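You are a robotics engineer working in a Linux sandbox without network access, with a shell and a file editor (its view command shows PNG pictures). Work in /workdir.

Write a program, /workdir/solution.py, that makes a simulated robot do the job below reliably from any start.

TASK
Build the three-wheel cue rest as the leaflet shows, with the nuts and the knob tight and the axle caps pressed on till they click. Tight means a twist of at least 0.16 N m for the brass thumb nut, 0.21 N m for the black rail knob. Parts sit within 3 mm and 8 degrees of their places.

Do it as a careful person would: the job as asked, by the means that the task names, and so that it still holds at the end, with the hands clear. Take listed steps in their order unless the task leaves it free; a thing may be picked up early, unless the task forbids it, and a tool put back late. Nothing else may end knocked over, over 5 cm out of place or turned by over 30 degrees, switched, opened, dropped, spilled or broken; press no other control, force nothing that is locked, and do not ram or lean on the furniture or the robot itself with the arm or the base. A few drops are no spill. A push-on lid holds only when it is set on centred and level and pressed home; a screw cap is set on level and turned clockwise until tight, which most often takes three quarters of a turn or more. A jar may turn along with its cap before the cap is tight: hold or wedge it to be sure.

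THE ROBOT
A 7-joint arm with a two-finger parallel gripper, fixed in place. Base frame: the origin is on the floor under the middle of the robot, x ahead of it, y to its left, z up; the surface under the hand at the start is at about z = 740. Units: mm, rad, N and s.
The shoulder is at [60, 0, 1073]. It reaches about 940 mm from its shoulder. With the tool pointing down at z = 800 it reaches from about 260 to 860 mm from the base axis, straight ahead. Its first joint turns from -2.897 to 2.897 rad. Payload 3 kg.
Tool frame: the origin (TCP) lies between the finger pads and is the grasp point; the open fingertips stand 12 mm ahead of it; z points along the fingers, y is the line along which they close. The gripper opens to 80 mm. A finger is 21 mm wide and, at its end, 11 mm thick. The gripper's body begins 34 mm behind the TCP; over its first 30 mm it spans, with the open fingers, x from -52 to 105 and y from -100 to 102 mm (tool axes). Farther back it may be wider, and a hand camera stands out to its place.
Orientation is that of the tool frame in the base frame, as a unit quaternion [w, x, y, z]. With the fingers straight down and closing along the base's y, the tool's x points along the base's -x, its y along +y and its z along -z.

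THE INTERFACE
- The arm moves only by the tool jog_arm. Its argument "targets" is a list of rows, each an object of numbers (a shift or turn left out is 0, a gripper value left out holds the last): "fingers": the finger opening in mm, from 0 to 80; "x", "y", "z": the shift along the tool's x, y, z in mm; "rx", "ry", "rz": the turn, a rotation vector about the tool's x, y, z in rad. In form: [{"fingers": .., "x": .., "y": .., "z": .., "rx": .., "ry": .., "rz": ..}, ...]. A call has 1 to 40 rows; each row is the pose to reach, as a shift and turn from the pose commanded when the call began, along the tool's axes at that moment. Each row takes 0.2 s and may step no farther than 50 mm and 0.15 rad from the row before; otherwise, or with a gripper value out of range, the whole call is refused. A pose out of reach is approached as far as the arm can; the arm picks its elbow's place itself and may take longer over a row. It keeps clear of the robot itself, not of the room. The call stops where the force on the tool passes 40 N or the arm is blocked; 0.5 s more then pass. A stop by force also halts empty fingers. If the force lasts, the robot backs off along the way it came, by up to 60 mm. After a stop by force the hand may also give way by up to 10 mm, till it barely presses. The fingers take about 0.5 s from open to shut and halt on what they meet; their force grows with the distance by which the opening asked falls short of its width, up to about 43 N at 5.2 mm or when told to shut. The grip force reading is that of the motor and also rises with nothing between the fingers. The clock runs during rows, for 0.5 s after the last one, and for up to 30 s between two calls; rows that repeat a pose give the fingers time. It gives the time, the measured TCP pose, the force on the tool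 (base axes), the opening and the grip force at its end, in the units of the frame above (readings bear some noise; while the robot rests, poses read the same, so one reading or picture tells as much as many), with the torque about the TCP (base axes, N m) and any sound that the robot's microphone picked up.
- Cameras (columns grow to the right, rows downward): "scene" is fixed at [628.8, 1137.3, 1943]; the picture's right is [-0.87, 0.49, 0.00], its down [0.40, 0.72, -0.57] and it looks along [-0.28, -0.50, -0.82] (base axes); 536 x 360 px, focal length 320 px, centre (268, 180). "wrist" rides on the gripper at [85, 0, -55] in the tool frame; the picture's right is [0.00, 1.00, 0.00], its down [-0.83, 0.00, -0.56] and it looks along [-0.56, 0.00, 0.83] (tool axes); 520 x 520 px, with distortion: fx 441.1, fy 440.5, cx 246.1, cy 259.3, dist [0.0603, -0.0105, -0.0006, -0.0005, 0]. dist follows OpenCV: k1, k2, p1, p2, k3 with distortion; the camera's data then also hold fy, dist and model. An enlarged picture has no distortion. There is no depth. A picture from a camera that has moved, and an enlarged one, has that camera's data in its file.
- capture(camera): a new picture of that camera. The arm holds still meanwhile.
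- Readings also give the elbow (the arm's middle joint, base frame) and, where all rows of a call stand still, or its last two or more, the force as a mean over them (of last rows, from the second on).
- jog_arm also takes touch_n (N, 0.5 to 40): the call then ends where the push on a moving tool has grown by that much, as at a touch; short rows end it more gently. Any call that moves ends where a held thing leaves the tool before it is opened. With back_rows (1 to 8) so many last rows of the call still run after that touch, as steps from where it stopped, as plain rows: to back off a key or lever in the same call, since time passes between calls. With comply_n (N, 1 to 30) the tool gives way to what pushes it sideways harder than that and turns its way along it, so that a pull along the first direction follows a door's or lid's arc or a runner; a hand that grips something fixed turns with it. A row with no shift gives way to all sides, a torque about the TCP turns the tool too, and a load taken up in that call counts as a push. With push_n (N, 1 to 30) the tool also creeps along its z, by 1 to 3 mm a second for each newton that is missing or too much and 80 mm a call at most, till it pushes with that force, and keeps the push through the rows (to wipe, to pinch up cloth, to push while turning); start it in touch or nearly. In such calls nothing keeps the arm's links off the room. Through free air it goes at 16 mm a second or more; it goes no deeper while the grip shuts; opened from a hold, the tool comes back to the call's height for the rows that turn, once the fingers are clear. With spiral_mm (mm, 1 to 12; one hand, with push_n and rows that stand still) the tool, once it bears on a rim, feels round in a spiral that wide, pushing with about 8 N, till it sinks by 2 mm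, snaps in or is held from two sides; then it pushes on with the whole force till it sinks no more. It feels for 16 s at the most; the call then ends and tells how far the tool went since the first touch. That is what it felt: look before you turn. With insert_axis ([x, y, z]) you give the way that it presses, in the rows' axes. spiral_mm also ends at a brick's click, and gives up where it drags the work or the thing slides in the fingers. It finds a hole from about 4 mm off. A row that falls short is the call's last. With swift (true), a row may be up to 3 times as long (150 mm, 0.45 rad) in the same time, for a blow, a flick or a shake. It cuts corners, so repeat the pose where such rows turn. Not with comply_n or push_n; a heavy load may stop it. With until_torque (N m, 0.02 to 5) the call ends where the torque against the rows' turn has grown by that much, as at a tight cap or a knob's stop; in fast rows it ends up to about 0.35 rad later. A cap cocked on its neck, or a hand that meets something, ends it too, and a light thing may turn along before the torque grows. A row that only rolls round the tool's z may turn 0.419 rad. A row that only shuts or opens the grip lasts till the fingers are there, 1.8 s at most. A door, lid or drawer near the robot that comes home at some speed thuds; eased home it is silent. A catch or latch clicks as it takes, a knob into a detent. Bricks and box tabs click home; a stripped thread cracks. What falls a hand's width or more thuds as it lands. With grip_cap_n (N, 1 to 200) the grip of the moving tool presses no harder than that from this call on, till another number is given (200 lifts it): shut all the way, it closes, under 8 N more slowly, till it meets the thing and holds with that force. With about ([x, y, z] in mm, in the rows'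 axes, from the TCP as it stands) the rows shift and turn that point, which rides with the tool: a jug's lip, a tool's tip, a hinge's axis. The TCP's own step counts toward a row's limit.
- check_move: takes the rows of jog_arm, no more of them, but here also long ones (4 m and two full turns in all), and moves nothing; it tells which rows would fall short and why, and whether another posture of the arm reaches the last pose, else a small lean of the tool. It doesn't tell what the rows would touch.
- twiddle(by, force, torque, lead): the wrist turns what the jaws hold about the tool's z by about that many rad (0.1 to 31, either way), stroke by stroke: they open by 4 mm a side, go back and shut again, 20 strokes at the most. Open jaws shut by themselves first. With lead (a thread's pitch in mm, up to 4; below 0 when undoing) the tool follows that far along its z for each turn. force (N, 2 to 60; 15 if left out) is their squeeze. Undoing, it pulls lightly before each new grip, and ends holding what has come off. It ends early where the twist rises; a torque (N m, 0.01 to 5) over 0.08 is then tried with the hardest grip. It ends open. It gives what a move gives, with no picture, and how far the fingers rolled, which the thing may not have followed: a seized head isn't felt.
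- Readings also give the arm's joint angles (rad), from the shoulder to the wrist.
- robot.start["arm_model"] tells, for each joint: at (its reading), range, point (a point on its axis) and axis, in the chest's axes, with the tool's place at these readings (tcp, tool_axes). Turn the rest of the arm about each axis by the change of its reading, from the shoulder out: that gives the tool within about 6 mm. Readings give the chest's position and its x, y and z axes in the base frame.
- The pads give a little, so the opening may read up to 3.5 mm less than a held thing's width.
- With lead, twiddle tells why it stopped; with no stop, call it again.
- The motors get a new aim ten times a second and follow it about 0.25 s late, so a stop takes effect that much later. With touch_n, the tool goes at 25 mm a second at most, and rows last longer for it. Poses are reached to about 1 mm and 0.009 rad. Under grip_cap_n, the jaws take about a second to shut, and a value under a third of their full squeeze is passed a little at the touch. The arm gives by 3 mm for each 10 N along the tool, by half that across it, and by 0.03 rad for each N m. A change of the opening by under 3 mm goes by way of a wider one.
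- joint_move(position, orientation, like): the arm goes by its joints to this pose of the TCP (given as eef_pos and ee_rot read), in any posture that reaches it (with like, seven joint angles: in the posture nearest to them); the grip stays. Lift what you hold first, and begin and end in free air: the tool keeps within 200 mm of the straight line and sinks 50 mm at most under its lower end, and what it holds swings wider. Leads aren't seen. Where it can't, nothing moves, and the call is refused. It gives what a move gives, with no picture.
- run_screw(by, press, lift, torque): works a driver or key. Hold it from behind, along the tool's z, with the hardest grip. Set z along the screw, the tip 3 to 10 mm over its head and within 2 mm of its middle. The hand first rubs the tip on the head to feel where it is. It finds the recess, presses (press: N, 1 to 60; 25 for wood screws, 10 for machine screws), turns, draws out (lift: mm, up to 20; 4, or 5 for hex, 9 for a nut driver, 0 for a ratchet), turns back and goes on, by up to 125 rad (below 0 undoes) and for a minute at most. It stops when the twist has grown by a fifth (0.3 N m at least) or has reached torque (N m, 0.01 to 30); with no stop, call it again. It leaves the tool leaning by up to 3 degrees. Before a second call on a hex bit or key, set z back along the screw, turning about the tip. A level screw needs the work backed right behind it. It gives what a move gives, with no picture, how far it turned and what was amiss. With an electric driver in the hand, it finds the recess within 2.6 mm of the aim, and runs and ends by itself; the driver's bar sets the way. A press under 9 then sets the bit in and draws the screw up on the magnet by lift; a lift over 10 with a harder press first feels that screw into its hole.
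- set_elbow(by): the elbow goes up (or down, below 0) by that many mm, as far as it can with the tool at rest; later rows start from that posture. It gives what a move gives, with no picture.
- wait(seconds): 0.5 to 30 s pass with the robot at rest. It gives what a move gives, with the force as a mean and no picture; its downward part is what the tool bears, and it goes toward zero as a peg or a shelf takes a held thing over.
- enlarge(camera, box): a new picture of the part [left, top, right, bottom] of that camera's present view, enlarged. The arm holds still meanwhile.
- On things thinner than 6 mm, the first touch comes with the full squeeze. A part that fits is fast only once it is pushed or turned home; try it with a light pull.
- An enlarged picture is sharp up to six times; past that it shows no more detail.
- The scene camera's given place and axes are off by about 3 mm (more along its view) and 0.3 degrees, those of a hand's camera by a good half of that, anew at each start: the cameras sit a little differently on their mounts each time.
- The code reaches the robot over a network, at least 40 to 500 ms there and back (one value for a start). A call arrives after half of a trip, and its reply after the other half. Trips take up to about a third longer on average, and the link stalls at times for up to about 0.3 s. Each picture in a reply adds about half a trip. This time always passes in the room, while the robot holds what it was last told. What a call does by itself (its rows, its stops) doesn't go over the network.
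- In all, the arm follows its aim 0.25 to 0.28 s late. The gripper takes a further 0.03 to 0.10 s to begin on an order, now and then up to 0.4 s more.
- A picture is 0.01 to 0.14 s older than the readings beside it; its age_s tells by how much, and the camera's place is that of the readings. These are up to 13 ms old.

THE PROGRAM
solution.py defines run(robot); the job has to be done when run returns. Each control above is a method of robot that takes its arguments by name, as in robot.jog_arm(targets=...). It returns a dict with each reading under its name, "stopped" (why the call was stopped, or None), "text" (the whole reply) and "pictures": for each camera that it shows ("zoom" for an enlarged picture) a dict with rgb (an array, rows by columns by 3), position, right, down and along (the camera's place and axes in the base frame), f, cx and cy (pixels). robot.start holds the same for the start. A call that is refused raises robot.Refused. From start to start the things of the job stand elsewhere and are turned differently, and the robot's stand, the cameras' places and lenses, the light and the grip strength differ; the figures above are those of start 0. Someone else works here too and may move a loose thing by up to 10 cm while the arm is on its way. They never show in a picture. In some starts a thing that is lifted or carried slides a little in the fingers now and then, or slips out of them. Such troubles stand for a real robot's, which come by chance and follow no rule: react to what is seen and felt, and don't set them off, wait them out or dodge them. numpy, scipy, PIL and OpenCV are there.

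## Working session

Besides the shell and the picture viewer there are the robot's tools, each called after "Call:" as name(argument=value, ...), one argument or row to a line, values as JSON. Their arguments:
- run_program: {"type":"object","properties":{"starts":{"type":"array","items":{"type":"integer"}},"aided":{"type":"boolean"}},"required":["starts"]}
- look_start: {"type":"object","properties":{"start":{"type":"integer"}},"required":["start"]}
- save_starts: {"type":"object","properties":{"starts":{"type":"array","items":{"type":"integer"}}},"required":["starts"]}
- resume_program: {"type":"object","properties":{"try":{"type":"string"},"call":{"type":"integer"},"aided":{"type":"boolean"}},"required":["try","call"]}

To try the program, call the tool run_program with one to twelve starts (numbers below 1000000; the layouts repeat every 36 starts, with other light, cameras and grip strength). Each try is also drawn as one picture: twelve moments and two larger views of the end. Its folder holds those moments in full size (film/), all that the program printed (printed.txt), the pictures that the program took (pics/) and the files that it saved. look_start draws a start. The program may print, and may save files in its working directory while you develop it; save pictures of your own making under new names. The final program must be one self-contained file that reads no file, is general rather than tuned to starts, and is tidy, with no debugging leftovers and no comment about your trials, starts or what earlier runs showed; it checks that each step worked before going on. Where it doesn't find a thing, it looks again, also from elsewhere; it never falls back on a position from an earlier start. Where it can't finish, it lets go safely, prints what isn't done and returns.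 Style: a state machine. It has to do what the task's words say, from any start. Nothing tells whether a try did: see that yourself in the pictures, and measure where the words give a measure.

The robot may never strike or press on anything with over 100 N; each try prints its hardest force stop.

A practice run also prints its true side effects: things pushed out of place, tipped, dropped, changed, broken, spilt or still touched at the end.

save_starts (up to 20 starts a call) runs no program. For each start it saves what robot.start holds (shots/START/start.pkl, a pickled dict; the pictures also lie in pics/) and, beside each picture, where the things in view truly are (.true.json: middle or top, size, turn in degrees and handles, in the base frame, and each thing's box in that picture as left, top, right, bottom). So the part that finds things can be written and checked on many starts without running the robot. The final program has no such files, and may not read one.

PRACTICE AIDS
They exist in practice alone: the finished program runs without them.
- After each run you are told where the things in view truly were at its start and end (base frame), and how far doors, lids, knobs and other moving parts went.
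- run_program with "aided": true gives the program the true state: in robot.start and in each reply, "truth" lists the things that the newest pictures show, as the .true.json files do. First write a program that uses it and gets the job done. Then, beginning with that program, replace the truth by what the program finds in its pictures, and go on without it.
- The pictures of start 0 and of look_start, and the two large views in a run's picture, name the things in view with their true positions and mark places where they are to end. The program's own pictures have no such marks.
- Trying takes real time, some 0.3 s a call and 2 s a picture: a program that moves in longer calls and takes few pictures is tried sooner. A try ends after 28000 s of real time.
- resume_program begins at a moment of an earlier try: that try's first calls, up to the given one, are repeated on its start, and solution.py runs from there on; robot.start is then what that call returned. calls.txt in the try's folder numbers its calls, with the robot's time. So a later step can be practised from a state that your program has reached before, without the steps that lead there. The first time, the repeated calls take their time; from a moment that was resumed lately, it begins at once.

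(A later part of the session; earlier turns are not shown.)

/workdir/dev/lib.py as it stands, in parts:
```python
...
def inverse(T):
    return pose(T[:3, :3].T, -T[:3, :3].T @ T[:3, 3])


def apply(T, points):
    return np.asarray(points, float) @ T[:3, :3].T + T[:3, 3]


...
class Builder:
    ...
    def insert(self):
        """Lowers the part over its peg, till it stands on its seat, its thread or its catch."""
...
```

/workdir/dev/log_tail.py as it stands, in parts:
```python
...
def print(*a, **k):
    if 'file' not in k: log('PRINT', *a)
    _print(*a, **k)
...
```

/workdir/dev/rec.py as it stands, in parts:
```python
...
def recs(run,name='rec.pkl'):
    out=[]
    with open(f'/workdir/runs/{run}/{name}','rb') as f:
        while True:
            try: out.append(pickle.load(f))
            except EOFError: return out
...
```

View /workdir/tmp/m.png

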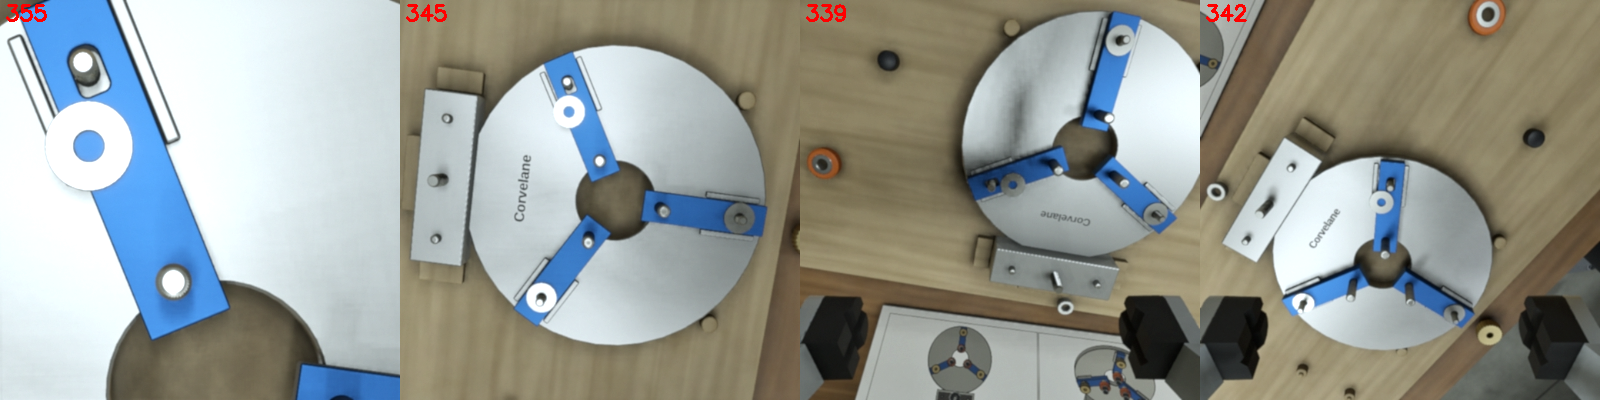

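```bash
cd /workdir && export OMP_NUM_THREADS=1; dev/lg 025_start89 361 385 | grep -v "likeness\|no truth" | cut -c1-130 | head -20; python3 - <<'E'
import sys; sys.path.insert(0,'dev')
from rec import *
for s in recs('025_start89','state.pkl'):
    if 340<s['call']<380 or 525<s['call']<550: print(s['call'],[(n[:3],apply(inverse(s['frame']),T[:3,3]).round().tolist()) for n,T in s['loose'] if n in('washer','spacer')])
E
dev/lg 025_start89 1302 1345 | grep -v "likeness\|no truth" | cut -c1-130 | head -24
```

```text
#361 guess 0.57 [179. 6. 7.] tilt 67 truth d [-142.73 -52.91 3.82] tilt 0
#361 CHOOSE 5 washer hitches 2 q [ 1.78 0.34 -0.59 1.74 -0.26 1.26 -1.2 ] elbow z 1348.1
#361 INSPECT 5 washer hitches 2
#369 locate washer [396.99 518.52 767.39] tilt 28 ag [0.25 0.34] spot [0.07 0.99] truth d [-0.99 1.48 4.61] tilt 180
#369 locate spacer [396.56 511.27 766.74] tilt 39 ag [0.21 0.37] spot [0.49 8.25] truth d [ 85.44 -234.27 -13.74] tilt 0
#369 locate axle cap [393.5 513.69 765.51] tilt 33 ag [0.53 0.48] spot [3.56 5.83] truth d [ 29.5 -124.69 -11.51] tilt 0
#373 locate thumb nut [393.49 509.31 757.91] tilt 64 ag [0.23 0.3 0.2 ] spot [ 3.56 10.21] truth d [-164.49 -69.31 -9.91] tilt 0
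#373 locate wheel [392.66 511.55 756.3 ] tilt 56 ag [0.06 0.03 0. ] spot [4.4 7.97]
#373 locate washer [394.5 518.76 766.65] tilt 36 ag [0.25 0.27 0.37] spot [2.55 0.76] truth d [1.5 1.24 5.35] tilt 180
#373 locate axle cap [400.57 512.58 765.52] tilt 42 ag [0.22 0.41 0.37] spot [-3.51 6.94] truth d [ 22.43 -123.58 -11.52] tilt 0
#373 locate spacer [394.12 512.52 764.61] tilt 43 ag [0.18 0.39 0.2 ] spot [2.93 7. ] truth d [ 87.88 -235.52 -11.61] tilt 0
#373 CHOOSE 5 washer hitches 2 q [ 1.11 0.49 -0.12 1.95 0.08 0.7 -2.75] elbow z 1312.5
#373 INSPECT 5 washer hitches 2
#382 locate washer [435.91 669.66 769.45] tilt 59 ag [0.28 0.28] spot [-11.68 -8.9 ] truth d [-122.91 -61.66 2.55] tilt 0
#382 locate spacer [424.42 658.75 753.01] tilt 0 ag [0.52 0.6 ] spot [-0.19 2.01] truth d [-0.42 0.25 -0.01] tilt 0
#382 locate axle cap [424.41 658.72 751.41] tilt 179 ag [0.63 0.66] spot [-0.19 2.04] truth d [ -1.41 -269.72 2.59] tilt 0
#382 CHOOSE 5 washer hitches 2 q [ 1.3 0.84 -0.34 1.46 0.49 0.81 -1.01] elbow z 1224.5
#382 INSPECT 5 washer hitches 2
361 [('spa', [156.0, 27.0, -9.0]), ('spa', [-74.0, -285.0, -9.0]), ('spa', [-34.0, -379.0, -9.0]), ('was', [37.0, -53.0, 9.0]), ('was', [179.0, 6.0, 7.0]), ('was', [93.0, 0.0, 8.0])]
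373 [('spa', [156.0, 27.0, -9.0]), ('spa', [-74.0, -285.0, -9.0]), ('spa', [-34.0, -379.0, -9.0])]
526 [('spa', [155.0, 26.0, -8.0]), ('spa', [-74.0, -285.0, -8.0]), ('spa', [-33.0, -379.0, -17.0]), ('was', [177.0, -3.0, 7.0]), ('was', [38.0, -53.0, 8.0]), ('was', [92.0, 61.0, 8.0])]
538 [('spa', [155.0, 26.0, -8.0]), ('spa', [-74.0, -285.0, -8.0]), ('spa', [-33.0, -379.0, -17.0]), ('was', [38.0, -53.0, 8.0]), ('was', [92.0, 61.0, 8.0])]
#1302 guess 0.69 [177. 9. 7.] tilt 63 truth d [-139.37 -53.78 3.59] tilt 0
#1302 CHOOSE 5 washer hitches 12 q [ 0.71 0.69 0.59 1.16 -0.29 1.84 0.17] elbow z 1275.2
#1302 INSPECT 5 washer hitches 12
#1310 locate washer [457.48 672.97 745.75] tilt 61 ag [0.62 0.16] spot [ -5.11 -11.19] truth d [-144.48 -64.97 26.25] tilt 0
#1310 locate spacer [462.2 674.96 743.48] tilt 61 ag [0.45 0.22] spot [ -9.83 -13.17] truth d [-38.2 -15.96 9.52] tilt 0
#1310 locate axle cap [458.81 660.77 769.46] tilt 57 ag [0.06 0.47] spot [-6.44 1.01] truth d [ -35.81 -271.77 -15.46] tilt 0
#1314 locate thumb nut [442.25 674.21 792.76] tilt 14 ag [0.2 0.25 0.19] spot [ 10.11 -12.43] truth d [ 157.75 -269.21 -36.76] til
#1314 locate wheel [441.37 660.36 783.89] tilt 59 ag [0.2 0.26 0.1 ] spot [10.99 1.42]
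#1314 locate washer [441.52 665.13 774.58] tilt 61 ag [0.52 0.32 0.05] spot [10.85 -3.35] truth d [-128.52 -57.13 -2.58] tilt 0
#1314 locate axle cap [441.31 665.82 790.73] tilt 54 ag [0.1 0.44 0.16] spot [11.06 -4.04] truth d [ -18.31 -276.82 -36.73] tilt 0
#1314 locate spacer [440.87 664.48 780.97] tilt 60 ag [0.27 0.43 0.11] spot [11.5 -2.7] truth d [-16.87 -5.48 -27.97] tilt 0
#1314 CHOOSE 5 washer hitches 12 q [ 0.47 1.06 0.86 1.35 -0.96 1.01 -2.24] elbow z 1177.8
#1314 INSPECT 5 washer hitches 12
#1323 locate washer [397.61 518.46 767.46] tilt 27 ag [0.21 0.37] spot [-0.18 1.22] truth d [-1.61 1.54 4.54] tilt 180
#1323 locate spacer [389.65 514.69 764.48] tilt 53 ag [0.45 0.34] spot [7.78 4.99] truth d [ 92.35 -237.69 -11.48] tilt 0
#1323 locate axle cap [393.93 513.12 765.7 ] tilt 33 ag [0.51 0.48] spot [3.5 6.56] truth d [ 29.07 -124.12 -11.7 ] tilt 0
#1327 locate thumb nut [390.62 510.48 758.08] tilt 65 ag [0.22 0.25 0.23] spot [6.81 9.21] truth d [-161.62 -70.48 -10.08] tilt 0
#1327 locate wheel [392.43 515.68 754. ] tilt 60 ag [0. 0. 0.] spot [5. 4.]
#1327 locate washer [396.67 519.69 771.96] tilt 1 ag [0.33 0.43 0.46] spot [ 0.76 -0. ] truth d [-0.67 0.31 0.04] tilt 180
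#1327 locate axle cap [399.39 512.69 765.1 ] tilt 38 ag [0.26 0.48 0.34] spot [-1.96 7. ] truth d [ 23.61 -123.69 -11.1 ] tilt 0
#1327 locate spacer [392.54 516.29 766.15] tilt 86 ag [0.17 0.19 0.29] spot [4.89 3.39] truth d [ 89.46 -239.29 -13.15] tilt 0
#1327 PICK 5 washer hitches 12
#1327 grasp w 20 28 yaw 1.10 lean 0.01 held [ 0. 0. 10.49] [0.02 0. ] r 619
#1338 in_hand [-0.48 -0.12 10.66] moved [-0.47 -0.12 -0.42] axis [-0.01 0. ] ag [0.63] w 18.1 truth d [-0.51 0.66 -0.48] tilt 180
```

```bash
cd /workdir && wc -l src/* && cat src/65_bench.py
```

```text
   100 src/10_geometry.py
   114 src/20_shapes.py
   162 src/25_models.py
   184 src/30_view.py
   149 src/35_search.py
   172 src/50_arm.py
    78 src/55_eyes.py
   204 src/60_finding.py
   164 src/65_bench.py
   262 src/70_plans.py
   519 src/80_builder.py
  2108 total
# ---------------------------------------------------------------- the bench and the room on it

@cache
def finger_points(inner, opening):
    """The space that the fingers sweep as they go from the opening to the inner width."""
    levels = []
    for z, more in ((FINGER_TIP, 0), (8, 0), (3, 0), (-3, 0), (-9, 1), (-18, 7), (-27, 12), (-34, 12)):
        outer = opening / 2 + FINGER_THICK + more
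        ys = np.linspace(inner / 2, outer, 2 + int((outer - inner / 2) / 3))
        levels.append(grid(np.linspace(-FINGER_HALF, FINGER_HALF, 8), np.r_[-ys, ys], [z]))
    return np.vstack(levels)


def hand_points():
    """The palm, the box on its back, the camera on its stalk and the flange."""
    across = np.linspace(-103, 103, 27)
    camera = [(x, y, z) for x, z in ((50, -78), (64, -70), (76, -61), (88, -56), (99, -50), (105, -61), (112, -73))
              for y in np.linspace(-14, 14, 5)]
    return np.vstack([grid(np.linspace(-20, 20, 6), across, [-34]), grid((-26, 26), across[::2], (-60, -110)),
                      grid(np.linspace(-54, -28, 5), np.linspace(-17, 17, 5), (-46, -87)), camera,
                      *[round_edge(50, UP * z, 20)[:, :3] for z in (-110, -170, -230, -290)]])


HAND = hand_points()
WRIST = np.vstack([round_edge(r, (88, 0, z), 25)[:, :3] for r, z in ((65, -145), (85, -207))])


def body_at(T):
    """The points of the hand and of the wrist, which sits on the robot's side of it."""
    sideways = unit(np.cross(T[:3, 2], (SHOULDER - T[:3, 3]) * [1, 1, 0]))
    wrist = pose(np.c_[np.cross(sideways, T[:3, 2]), sideways, T[:3, 2]], T[:3, 3])
    return np.vstack([apply(T, HAND), apply(wrist, WRIST)])


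class Relief:
    """The heights of what stands on the table, on a grid of 1 mm along the board's axes."""
    CORNER, SIZE = np.array([-330.0, -700.0, 0.0]), np.array([900, 1400])

    def __init__(self, board, height):
        self.board, self.height, self.grown = board, height, {}
        self.to_grid = inverse(board @ pose(None, self.CORNER))

    def cells(self, points):
        ij = np.clip(apply(self.to_grid, points)[..., :2].round().astype(int), 0, self.SIZE - 1)
        return ij[..., 0], ij[..., 1]

    def plus(self, *things):
        height, points = self.height.copy(), np.vstack(things)
        np.maximum.at(height, self.cells(points), points[:, 2].astype(np.float32))
        return Relief(self.board, cv2.morphologyEx(height, cv2.MORPH_CLOSE, np.ones((3, 3), np.uint8)))

    def widened(self, margin):
        if margin not in self.grown:
            self.grown[margin] = cv2.dilate(self.height, ring(0, margin + 0.5, margin).astype(np.uint8))
        return self.grown[margin]

    def room(self, points, margin):
        """How far the lowest of the points is above what lies within the margin."""
        return float((points[:, 2] - self.widened(margin)[self.cells(points)]).min())


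class Part:
    """A loose part: where it lies and what it has looked like. It has views once it is measured."""

    def __init__(self, kind, T, weight=1.0, guessed=False):
        self.pose, self.votes, self.guessed = T, Counter({kind: weight}), guessed
        self.views, self.tried, self.failures, self.known = [], [], 0, False

    @property
    def kind(self):
        return self.votes.most_common(1)[0][0]

    def points(self):
        """Its surface or, before it is measured, a lid over all the room that it may take."""
        if self.views:
            return apply(self.pose, self.kind.shape.surface)
        look = LOOKS[self.kind]
        length, width = look.length / 2 + 3, look.width / 2 + 3
        lid = grid(np.arange(-length, length, 1.5), np.arange(-width, width, 1.5), [0])
        if not self.kind.long:
            lid = lid[np.linalg.norm(lid, axis=1) < width]
        return apply(self.pose, lid) + UP * (36 if self.kind is ARM else look.width - 2)

    def takes_up(self, place, margin=None):
        margin = margin or (20 if self.kind is ARM else 6)
        return np.linalg.norm((self.points() - place)[:, :2], axis=1).min() < margin

    def confirm(self, kind, T, weight):
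        """Counts one more sighting."""
        if distance(self.pose, T) < 25 and not self.views:
            if kind is self.kind:
                share = weight / (weight + min(self.votes[kind], 1.5))
                self.pose = shifted(T, (self.pose[:3, 3] - T[:3, 3]) * (1 - share))
            self.votes[kind] += weight
            if kind.long and kind is self.kind:
                self.pose[:3, :3] = T[:3, :3]


class Bench:
    """What is known of the board, the frame, the leaflet and the parts."""
    TRAVEL = 808.0      # nothing but the leaflet stands higher
    LOW, HIGH = np.array([-200, -580]), np.array([310, 580])

    def __init__(self, frame, steps):
        self.frame, self.steps, self.loose, self.charted = frame, steps, [], False
        self.lay_out(frame @ inverse(FRAME_ON_BOARD), None)

    def lay_out(self, board, leaflet):
        """Sets up what stays in place; without a leaflet, all the room that it may take is kept free."""
        self.board, half = board, LEAFLET_WIDTH / 2 + (8 if leaflet is not None else 110)
        if leaflet is None:
            leaflet = board @ pose(None, (165, 0, TABLE - BOARD))
        slope = grid(np.arange(-3, 220, 0.7), np.arange(-half, half, 0.7), [0])
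        slope[:, 2] = np.minimum((slope[:, 0] + 3) * LEAFLET_HEIGHT / LEAFLET_DEPTH, LEAFLET_HEIGHT + 5)
        slope = apply(leaflet, slope)
        self.leaflet = np.vstack([slope[::53], slope[::53] * [1, 1, 0] + UP * TABLE])
        height = np.full(Relief.SIZE, TABLE, np.float32)
        height[on_board_grid(-BOARD_SIZE / 2, BOARD_SIZE / 2 + 1)] = BOARD
        self.ground = Relief(board, height).plus(slope, apply(board, FITTINGS.surface))
        self.skyline = Relief(board, np.maximum(self.ground.height, self.TRAVEL))

    def seat(self, step):
        return self.frame @ (step.base.fitted @ step.seat if step.base else step.seat)

    def fitted(self, but=None):
        """The parts on the frame, each as its shape and pose."""
        return [(s.kind.shape, self.frame @ s.fitted) for s in self.steps if s.fitted is not None and s is not but]

    def built(self):
        return [(FRAME, self.frame)] + self.fitted()

    def relief(self, but=None):
        return self.ground.plus(*[apply(T, shape.surface) for shape, T in self.built()],
                                *[part.points() for part in self.loose if part is not but])

    def covers(self):
        """Convex sets of points around all that hides the table."""
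        return ([self.leaflet] + [apply(self.frame, body.surface()[::3]) for body in FRAME.bodies[:6]]
                + [apply(T, shape.surface[::3]) for shape, T in self.fitted()])

    def notice(self, views, around=None):
        """Brings the loose parts up to date with the views: all over the table, or around one place."""
        low, high, weight = self.LOW, self.HIGH, 1.0
        if around is not None:
            middle = apply(inverse(self.board), around)[:2].round()
            low, high, weight = middle - 140, middle + 140, 2.0
        chart = Chart(views, self.board, self.covers(), low, high)
        self.loose = [part for part in self.loose if not chart.is_bare(part.pose[:3, 3])]
        known = list(self.loose)
        for kind, T, response, whole in chart.spots():
            owners = [part for part in known if part.takes_up(T[:3, 3])]
            if owners and whole:
                min(owners, key=lambda part: distance(part.pose, T)).confirm(kind, T, weight * response)
            elif not owners and (whole or around is None):
                self.loose.append(Part(kind, T, weight * response))

    def measured(self, part, kind, T, views):
        """Takes a part's kind and pose as certain. Drops the guesses, and what was only itself or a bit of it."""
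        def is_spent(other):
            return distance(other.pose, T) < 4 if other.views else other.guessed or part.takes_up(other.pose[:3, 3], 5)

        part.votes, part.pose, part.views, part.known, part.guessed = Counter({kind: 20.0}), T, views, True, False
        self.loose = [other for other in self.loose if other is part or not is_spent(other)]
```

```bash
cd /workdir && cat src/35_search.py src/60_finding.py
```

```text
def anchor(T0, axes, spreads):
    """A prior that holds a pose near T0: the spreads are for shifts along and turns about the axes."""
    def equations(T):
        jacobian = np.kron(np.eye(2), axes.T @ T[:3, :3])
        misses = np.r_[axes.T @ (T0[:3, 3] - T[:3, 3]), axes.T @ turn_vector(T0[:3, :3] @ T[:3, :3].T)]
        return jacobian / np.array(spreads)[:, None], misses / spreads
    return equations


def level(T0):
    """A prior for a thing that lies flat at a known height."""
    return anchor(T0, np.eye(3), [FREE, FREE, 0.02, 0.0005, 0.0005, FREE])


def narrowing(reach, last=0.12):
    """Reaches for a fit that starts this far off."""
    return np.geomspace(reach, last, 3 + int(2.2 * np.log(reach / last)))


class EdgeField:
    """A view's edges by direction, in cells of about `grain` mm, for scoring an outline at many places."""
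    WAYS = 8

    def __init__(self, view, places, grain):
        self.view, self.middle = view, places.mean(0)
        self.cell = max(1.0, grain * view.f / apply(inverse(view.camera), self.middle)[2])
        shifts = np.round((view.project(places) - view.project(self.middle)) / self.cell).astype(int)
        reach = np.abs(shifts).max()
        self.shifts, layers = shifts + reach, []
        for angle in np.arange(self.WAYS) * np.pi / self.WAYS:
            layer = view.clarity(view.tensor, np.cos(angle), np.sin(angle), 1.5).astype(np.float32) ** 2
            layer = cv2.dilate(layer, np.ones((int(self.cell / 2) * 2 + 1,) * 2, np.uint8))
            layer = cv2.resize(layer, None, fx=1 / self.cell, fy=1 / self.cell, interpolation=cv2.INTER_AREA)
            layers.append(np.pad(layer - 0.3, reach + 1))
        self.windows = sliding_window_view(np.array(layers), (2 * reach + 1,) * 2, axis=(1, 2))

    def scores(self, shape, R, hidden):
        outline = Outline(self.view, shape, pose(R, self.middle), hidden)
        way = np.round(np.arctan2(*outline.normals.T[::-1]) / np.pi * self.WAYS).astype(int) % self.WAYS
        column, line = ((outline.pixels + 0.5) / self.cell + 1).astype(int).T
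        total = np.tensordot(outline.length.astype(np.float32), self.windows[way, line, column], 1)
        return total[self.shifts[:, 1], self.shifts[:, 0]]


def merit(shape, T, views, hidden=None):
    """How much edge the views bear out, less a charge for the edges that they don't."""
    outlines = [Outline(view, shape, T, hidden) for view in views]
    return sum(((o.match(0.15)[1] - 0.22) * o.length).sum() for o in outlines)


def likeliest(shape, expected, others, views, hidden):
    """The expected pose, unless the views speak for another, the more clearly the farther off that is."""
    def worth(T):
        shift, turned = np.split(difference(expected, T), 2)
        return 0.9 * merit(shape, T, views, hidden) - 1.5 * np.linalg.norm(shift) - 15 * np.linalg.norm(turned)

    best = max(others, key=worth)
    return best if worth(best) > merit(shape, expected, views, hidden) else expected


def refit(shape, T, about, views, hidden):
    """The pose of a flat-lying thing that may have slid by some millimetres and turned a little about a point."""
    shifts, (x, y, _) = np.linspace(-4.2, 4.2, 15), apply(inverse(T), about)
    dx, dy, yaw = grid(shifts, shifts, np.linspace(-0.072, 0.072, 13)).T
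    steps = np.c_[dx + yaw * y, dy - yaw * x, np.zeros((len(yaw), 3)), yaw]
    outlines = [Outline(view, shape, T, hidden) for view in views]
    scores = sum((o.strengths(o.jacobian @ steps.T / o.pixel[:, None]) ** 2).sum(0) for o in outlines if len(o.pixels))
    stayed = fit(shape, T, views, narrowing(1.5, 0.15), hidden, level(T))
    slid = fit(shape, nudged(T, steps[np.argmax(scores)]), views, narrowing(0.8, 0.15), hidden, level(T))
    return likeliest(shape, stayed, [slid], views, hidden)


def search(shape, views, turns, places, hidden, prior=None, grain=0.7, floor=-FREE):
    """The pose that suits the views best, sought from these orientations and places, above the floor."""
    fields = [EdgeField(view, places, grain) for view in views]
    seeds = []
    for R in turns:
        scores = sum(field.scores(shape, R, hidden) for field in fields)
        scores[places[:, 2] + (shape.surface @ R[2]).min() < floor] = -FREE
        seeds.append((scores.max(), pose(R, places[scores.argmax()])))
    seeds.sort(key=lambda seed: -seed[0])
    fits = [fit(shape, T, views, narrowing(1.3 * grain, 0.2), hidden, prior) for _, T in seeds[:10]]
    return fit(shape, max(fits, key=lambda T: merit(shape, T, views, hidden)), views, narrowing(0.3), hidden, prior)


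def orientations(kind, yaw):
    """Every way that a part may lie; a long one points along yaw, one way or the other."""
    if kind.long:
        rolls = (0, 0.35, -0.35, 0.7, -0.7, 1.57) + (() if kind.two_sided else (-1.57, 1.95, -1.95, 3.14))
        return [Rotation.from_euler("ZYX", [yaw + end + off, pitch, roll]).as_matrix()
                for end in ((0,) if kind.two_sided else (0, np.pi))
                for off in (0, 0.12, -0.12) for pitch in np.arange(-3, 4) * 0.18 for roll in rolls]
    return [turn(heading(a) * tilt) for tilt in np.linspace(0, np.pi, 13)[:7 if kind.two_sided else 13]
            for a in np.linspace(0, 2 * np.pi, max(1, round(22 * np.sin(tilt))), endpoint=False)]


def rested(kind, T, views, hidden):
    """The pose lying flat on its support, if the views allow that, else the pose as it is."""
    flat = pose(turn_between(T[:3, 2], UP * np.sign(T[2, 2])) @ T[:3, :3], T[:3, 3])
    gaps = np.array([TABLE, BOARD, POSTS, PLATE]) - kind.bottom(flat)
    gap = gaps[np.abs(gaps).argmin()]
    if abs(T[2, 2]) < np.cos(0.25) or abs(gap) > 2.5:
        return T
    flat = shifted(flat, UP * gap)
    flat = fit(kind.shape, flat, views, narrowing(0.8), hidden, level(flat))
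    return flat if merit(kind.shape, flat, views, hidden) > 0.9 * merit(kind.shape, T, views, hidden) else T


def locate(kind, views, near, hidden):
    """The pose of a loose part that was spotted at `near`."""
    span = np.arange(-11, 12.0)
    places = grid(span + near[0, 3], span + near[1, 3], np.arange(TABLE + 1, near[2, 3] + 25))
    T = search(kind.shape, views, orientations(kind, bearing(near[:3, 0])), places, hidden,
               grain=1.0 if kind.long else 0.7, floor=TABLE - 2.5)
    return kind.upright(rested(kind, T, views, hidden))


def guess(kind, view, middle, span):
    """The likeliest pose of a part within the span of a place, from one view from above."""
    yaws, ticks = np.arange(0, np.pi, 0.35) if kind.long else [0.0], np.arange(-span, span)
    return search(kind.shape, [view], [R for yaw in yaws for R in orientations(kind, yaw)],
                  middle + grid(ticks, ticks, [0]), behind_fingers, grain=1.5 if kind.long else 1.0)


def in_hand(kind, view, held, hidden):
    """A part's pose in the tool's frame: near `held`, unless the view shows that it has slid."""
    T, axes = view.tool @ held, view.tool[:3, :3]
    stayed = fit(kind.shape, T, [view], narrowing(0.6), hidden, anchor(T, axes, [0.4, 0.2, 0.4, 0.01, 0.05, 0.01]))
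    turns = [turn(axes[:, 1] * pitch) @ turn(axes[:, 0] * roll) @ T[:3, :3] for pitch in np.linspace(-0.6, 0.6, 13)
             for roll in (np.linspace(-0.36, 0.36, 7) if kind.long else [0])]
    sliding = anchor(T, axes, [1.0, 0.3, 2.0, FREE if kind.long else 0.02, FREE, 0.02])
    slid = [search(kind.shape, [view], turns, T[:3, 3] + np.outer(np.arange(-8, 9, 0.3), way), hidden, sliding)
            for way in (axes[:, 0], axes[:, 2])]
    slid.append(fit(kind.shape, T, [view], narrowing(1.5), hidden, sliding))
    return inverse(view.tool) @ likeliest(kind.shape, stayed, slid, [view], hidden)


def on_peg(kind, views, seat, hidden):
    """The pose of a part on the peg of this seat: down on the seat, or hanging higher."""
    play = 2.5 if kind is ARM else 0.6
    places = apply(seat, grid(np.linspace(-play, play, 5), (-0.6, 0, 0.6), np.arange(0, kind.rise + 1.5, 0.5)))
    hanging = search(kind.shape, views, [seat[:3, :3]], places, hidden,
                     anchor(seat, seat[:3, :3], [play, 0.6, FREE, 0.04, 0.04, 0.05]))
    if kind.thread:
        return hanging
    seated = fit(kind.shape, refit(kind.shape, seat, seat[:3, 3], views, hidden), views, narrowing(0.4), hidden,
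                 anchor(seat, seat[:3, :3], [play, 0.6, 0.2, 0.01, 0.01, 0.05]))
    return likeliest(kind.shape, seated, [hanging], views, hidden)

# ---------------------------------------------------------------- finding things by their colour

TABLE_TINT = np.array([-0.2, -0.31, -0.37])    # log colours, from those of the board
LABEL_TINT = np.array([0.18, 0.26, 0.36])
SPOT_HEIGHT = 752.0


def log_colours(view):
    return cv2.GaussianBlur(np.log(view.rgb.astype(np.float32) + 8), (0, 0), 0.8)


def in_the_open(view, covers=()):
    """The pixels that look down past the fingers and past these convex sets of points."""
    pixels = grid(np.arange(0, view.size[1], 4), np.arange(0, view.size[0], 4))[:, ::-1] + 1.5
    clear = ~behind_fingers(view, view.on_plane(pixels, TABLE)) & (view.rays(pixels)[:, 2] < -0.62)
    clear = cv2.resize(clear.reshape(-(-view.size[1] // 4), -1).astype(np.uint8), tuple(view.size))
    for points in covers:
        points = points[apply(inverse(view.camera), points)[:, 2] > 20]
        if len(points):
            cv2.fillConvexPoly(clear, cv2.convexHull(view.project(points).astype(np.int32)), 0)
    return cv2.erode(clear, np.ones((7, 7), np.uint8)).astype(np.float32)


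def offsets(size):
    return np.mgrid[-size:size + 1, -size:size + 1]


def ring(inner, outer, size):
    radius = np.hypot(*offsets(size))
    return (radius >= inner) & (radius <= outer)


def oblong(length, width, yaw, size):
    along, across = np.tensordot(turn(UP * -yaw)[:2, :2], offsets(size), 1)
    return (np.abs(along) <= length / 2) & (np.abs(across) <= width / 2)


def mean_over(image, mask):
    return cv2.filter2D(image, -1, mask.astype(np.float32) / mask.sum(), borderType=cv2.BORDER_CONSTANT)


def peak(image):
    return np.unravel_index(image.argmax(), image.shape)


def grey_ring(view):
    """The middle of what looks like the frame's plate, a grey ring on wood, or None."""
    origin = pose(None, view.on_plane(view.centre, PLATE) - [450, 450, 0])
    colours, known = (view.to_grid(image, origin, (900, 900)) for image in (log_colours(view), in_the_open(view)))
    warmth = np.clip(colours[..., 0] - colours[..., 2], -0.1, 0.6)
    warmth = (warmth - warmth[known > 0.99].mean()) * (known > 0.99)
    hole, plate, rim = (mean_over(warmth, ring(*radii, 120)) for radii in ((0, 20), (32, 94), (106, 118)))
    response = np.minimum(hole, rim) - plate
    return apply(origin, [*peak(response), 0]) if response.max() > 0.12 else None


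def frame_near(view, middle):
    """The frame's pose from a view that shows all of it, or None."""
    plate, T = Shape(FRAME.bodies[0]), pose(None, middle)
    roughly_level = anchor(T, np.eye(3), [FREE, FREE, 3, 0.005, 0.005, FREE])
    T = fit(plate, T, [view], narrowing(8, 0.5), prior=roughly_level)
    turned = [T @ pose(turn(UP * yaw)) for yaw in np.arange(0, 2 * np.pi, 0.04)]
    T = max(turned, key=lambda T: agreement(FRAME, T, [view], reach=1.2)[0])
    T = fit(FRAME, T, [view], narrowing(2, 0.3), prior=roughly_level)
    if agreement(plate, T, [view], reach=0.5)[0] > 0.3:
        return pose(turn(UP * bearing(T[:3, 0])), [*T[:2, 3], PLATE])
    return None


def on_board_grid(low, high):
    """The cells of the bench's grid between two corners, given on the board."""
    low, high = (np.round(corner - Relief.CORNER[:2]).astype(int) for corner in (low, high))
    return np.s_[low[0]:high[0], low[1]:high[1]]


def tints(view, board, covers):
    """How blue, orange, brass, grey and black each pixel is, and which pixels show the table."""
    origin = board @ pose(None, Relief.CORNER)
    ground = np.zeros((*Relief.SIZE, 3), np.float32)
    ground[on_board_grid([TABLE_FRONT + 2, -600], [330, 600]) + (0,)] = 1
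    ground[on_board_grid(-BOARD_SIZE / 2, BOARD_SIZE / 2) + (1,)] = 1
    ground[on_board_grid(*LABEL) + (2,)] = 1
    known = view.from_grid(ground[..., 0], shifted(origin, UP * (TABLE - BOARD))) * in_the_open(view, covers)
    _, on_board, on_label = np.moveaxis(view.from_grid(ground, origin), 2, 0)
    colours = log_colours(view) - on_label[..., None] * LABEL_TINT
    if (known * on_board).mean() > 0.06:
        colours -= np.median(colours[known * on_board > 0.5], axis=0)
    elif known.any():
        colours -= np.median((colours - (1 - on_board[..., None]) * TABLE_TINT)[known > 0], axis=0)
    red, yellow, light = colours[..., 0] - colours[..., 1], colours[..., 1] - colours[..., 2], colours.mean(2)
    blue, orange = ramp(-red - yellow, 0.7, 0.95), ramp(red, 0.2, 0.33) * ramp(light, -1.3, -0.9)
    brass = ramp(yellow - 2.3 * red, 0.045, 0.11) * ramp(yellow, -0.1, -0.04)
    cool = 0.04 * ramp(-light, 0.5, 0.9) - yellow
    grey = ramp(1.5 * cool - red, 0.1, 0.24) * ramp(cool, 0.04, 0.11) * (1 - blue)
    return np.dstack([blue, orange, brass, grey, grey * ramp(-light, 0.3, 0.6)]).astype(np.float32), known


# What each kind looks like from above: its tint, its length and width, the least response, and if it's black.
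Look = namedtuple("Look", "tint length width least dark", defaults=[None])
BLUE, ORANGE, BRASS, GREY, BLACK = range(5)
LOOKS = {ARM: Look(BLUE, 80, 20, 0.35), WHEEL: Look(ORANGE, 26, 26, 0.18), BAR: Look(GREY, 100, 22, 0.52),
         KNOB: Look(GREY, 34, 34, 0.52, True), NUT: Look(BRASS, 26, 26, 0.22), SPACER: Look(GREY, 15, 15, 0.35, False),
         WASHER: Look(GREY, 20, 20, 0.35), CAP: Look(BLACK, 15, 15, 0.35, True)}


def shade(view, shape, T):
    """How much lighter (in log units) a part is than what lies around it."""
    light = log_colours(view).mean(2)
    part, around = (light[tuple(np.clip(view.project(points), 0, view.size - 1).astype(int).T[::-1])]
                    for points in (apply(T, 0.85 * shape.surface), round_edge(shape.radius + 8, T[:3, 3], 1.0)[:, :3]))
    return np.median(part) - np.percentile(around, 70)


def likeness(kind, T, views, hidden):
    """How well the views bear out a part of this kind at T, by its edges and its shade."""
    shares = agreement(kind.shape, T, views, hidden)
    dark = np.mean([shade(view, kind.shape, T) for view in views]) < -0.4
    return (shares.mean() + shares.min()) / 2 - 0.3 * (LOOKS[kind].dark == (not dark))


def identify(kinds, views, near, hidden):
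    """Which of these kinds of part the views show near this pose: the kind, its pose and its likeness."""
    poses = {kind: locate(kind, views, near, hidden) for kind in kinds}
    return max(((kind, T, likeness(kind, T, views, hidden)) for kind, T in poses.items()),
               key=lambda found: found[2] + 0.1 * np.log(found[0].shape.radius))


class Chart:
    """The tints of a stretch of the table, seen from above on a grid of 1 mm."""

    def __init__(self, views, board, covers, low, high):
        self.origin = board @ pose(None, [*low, SPOT_HEIGHT - BOARD])
        size = np.subtract(high, low).astype(int)
        total, weight = np.zeros((*size, 5), np.float32), np.zeros(size, np.float32)
        for view in views:
            layers, known = tints(view, board, covers)
            total += view.to_grid(layers * known[..., None], self.origin, size)
            weight += view.to_grid(known, self.origin, size)
        self.known = weight > 0.5
        self.layers = total * (self.known / np.maximum(weight, 0.5))[..., None]

    def patch(self, kind, yaw, more):
        look = LOOKS[kind]
        size = look.length // 2 + 14
        if kind.long:
            return oblong(look.length + 2 * more, look.width + 2 * more, yaw, size)
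        return ring(0, look.width / 2 + more, size)

    def response(self, layer, kind, yaw):
        inner, surround = self.patch(kind, yaw, -1), self.patch(kind, yaw, 10) & ~self.patch(kind, yaw, 5)
        kernel = (inner / inner.sum() - surround / surround.sum()).astype(np.float32)
        return cv2.filter2D(layer, -1, kernel, borderType=cv2.BORDER_CONSTANT)

    def around(self, cell, mask):
        """The cells that the mask covers when it is centred on this one."""
        i, j = np.nonzero(mask) + (np.array(cell) - len(mask) // 2)[:, None]
        within = (i >= 0) & (j >= 0) & (i < self.known.shape[0]) & (j < self.known.shape[1])
        return i[within], j[within]

    def small_kind(self, cell):
        """Tells the small grey parts apart by their shade and size."""
        grey, black = self.layers[self.around(cell, ring(0, 13, 13))].sum(0)[[GREY, BLACK]]
        return CAP if black > 0.5 * grey else WASHER if grey > 245 else SPACER

    def spots(self):
        """What seems to lie here, as (kind, pose, response, whether all of it is in view)."""
        found, layers = [], self.layers.copy()
        for kind in (ARM, WHEEL, BAR, KNOB, NUT, SPACER):
            look, yaws = LOOKS[kind], np.arange(0, np.pi, np.pi / 18) if kind.long else [0.0]
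            while layers[..., look.tint].sum() > 0.1 * look.length * look.width:
                response, yaw = max(((self.response(layers[..., look.tint], kind, yaw), yaw) for yaw in yaws),
                                    key=lambda r: r[0].max())
                if response.max() < look.least:
                    break
                cell = peak(response)
                found.append((self.small_kind(cell) if kind is SPACER else kind,
                              self.origin @ pose(turn(UP * yaw), [*cell, 0]), float(response.max()),
                              self.shows(cell, self.patch(kind, yaw, 2))))
                layers[self.around(cell, self.patch(kind, yaw, 11 if kind is ARM else 6))] = 0
        return found

    def shows(self, cell, mask):
        return self.known[self.around(cell, mask)].sum() > 0.93 * mask.sum()

    def is_bare(self, place):
        """Whether the chart shows the table all round this place, with nothing on it."""
        cell, near = np.round(apply(inverse(self.origin), place)[:2]).astype(int), ring(0, 11, 11)
        return self.shows(cell, near) and self.layers[self.around(cell, near)][:, :BLACK].sum() < 35

    def leaflet(self):
        """The pose of the leaflet, from the grey strip along its foot, or None."""
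        layer = np.where(self.known, self.layers[..., GREY] - 0.5, 0).astype(np.float32)
        best = []
        for yaw in np.arange(-0.2, 0.2, 0.01):
            along, across = np.tensordot(turn(UP * -yaw)[:2, :2], offsets(240)[:, 170:-170], 1)
            inner = (np.abs(along - 7) < 7) & (np.abs(across) < LEAFLET_WIDTH / 2)
            surround = (np.abs(along) < 14) & (np.abs(across) < LEAFLET_WIDTH / 2 + 25) & ~inner
            response = cv2.filter2D(layer, -1, (inner - surround * 1.0).astype(np.float32) / inner.sum(),
                                    borderType=cv2.BORDER_CONSTANT)
            best.append((response.max(), yaw, peak(response)))
        response, yaw, cell = max(best)
        return self.origin @ pose(turn(UP * yaw), [*cell, TABLE - SPOT_HEIGHT]) if response > 0.5 else None
```

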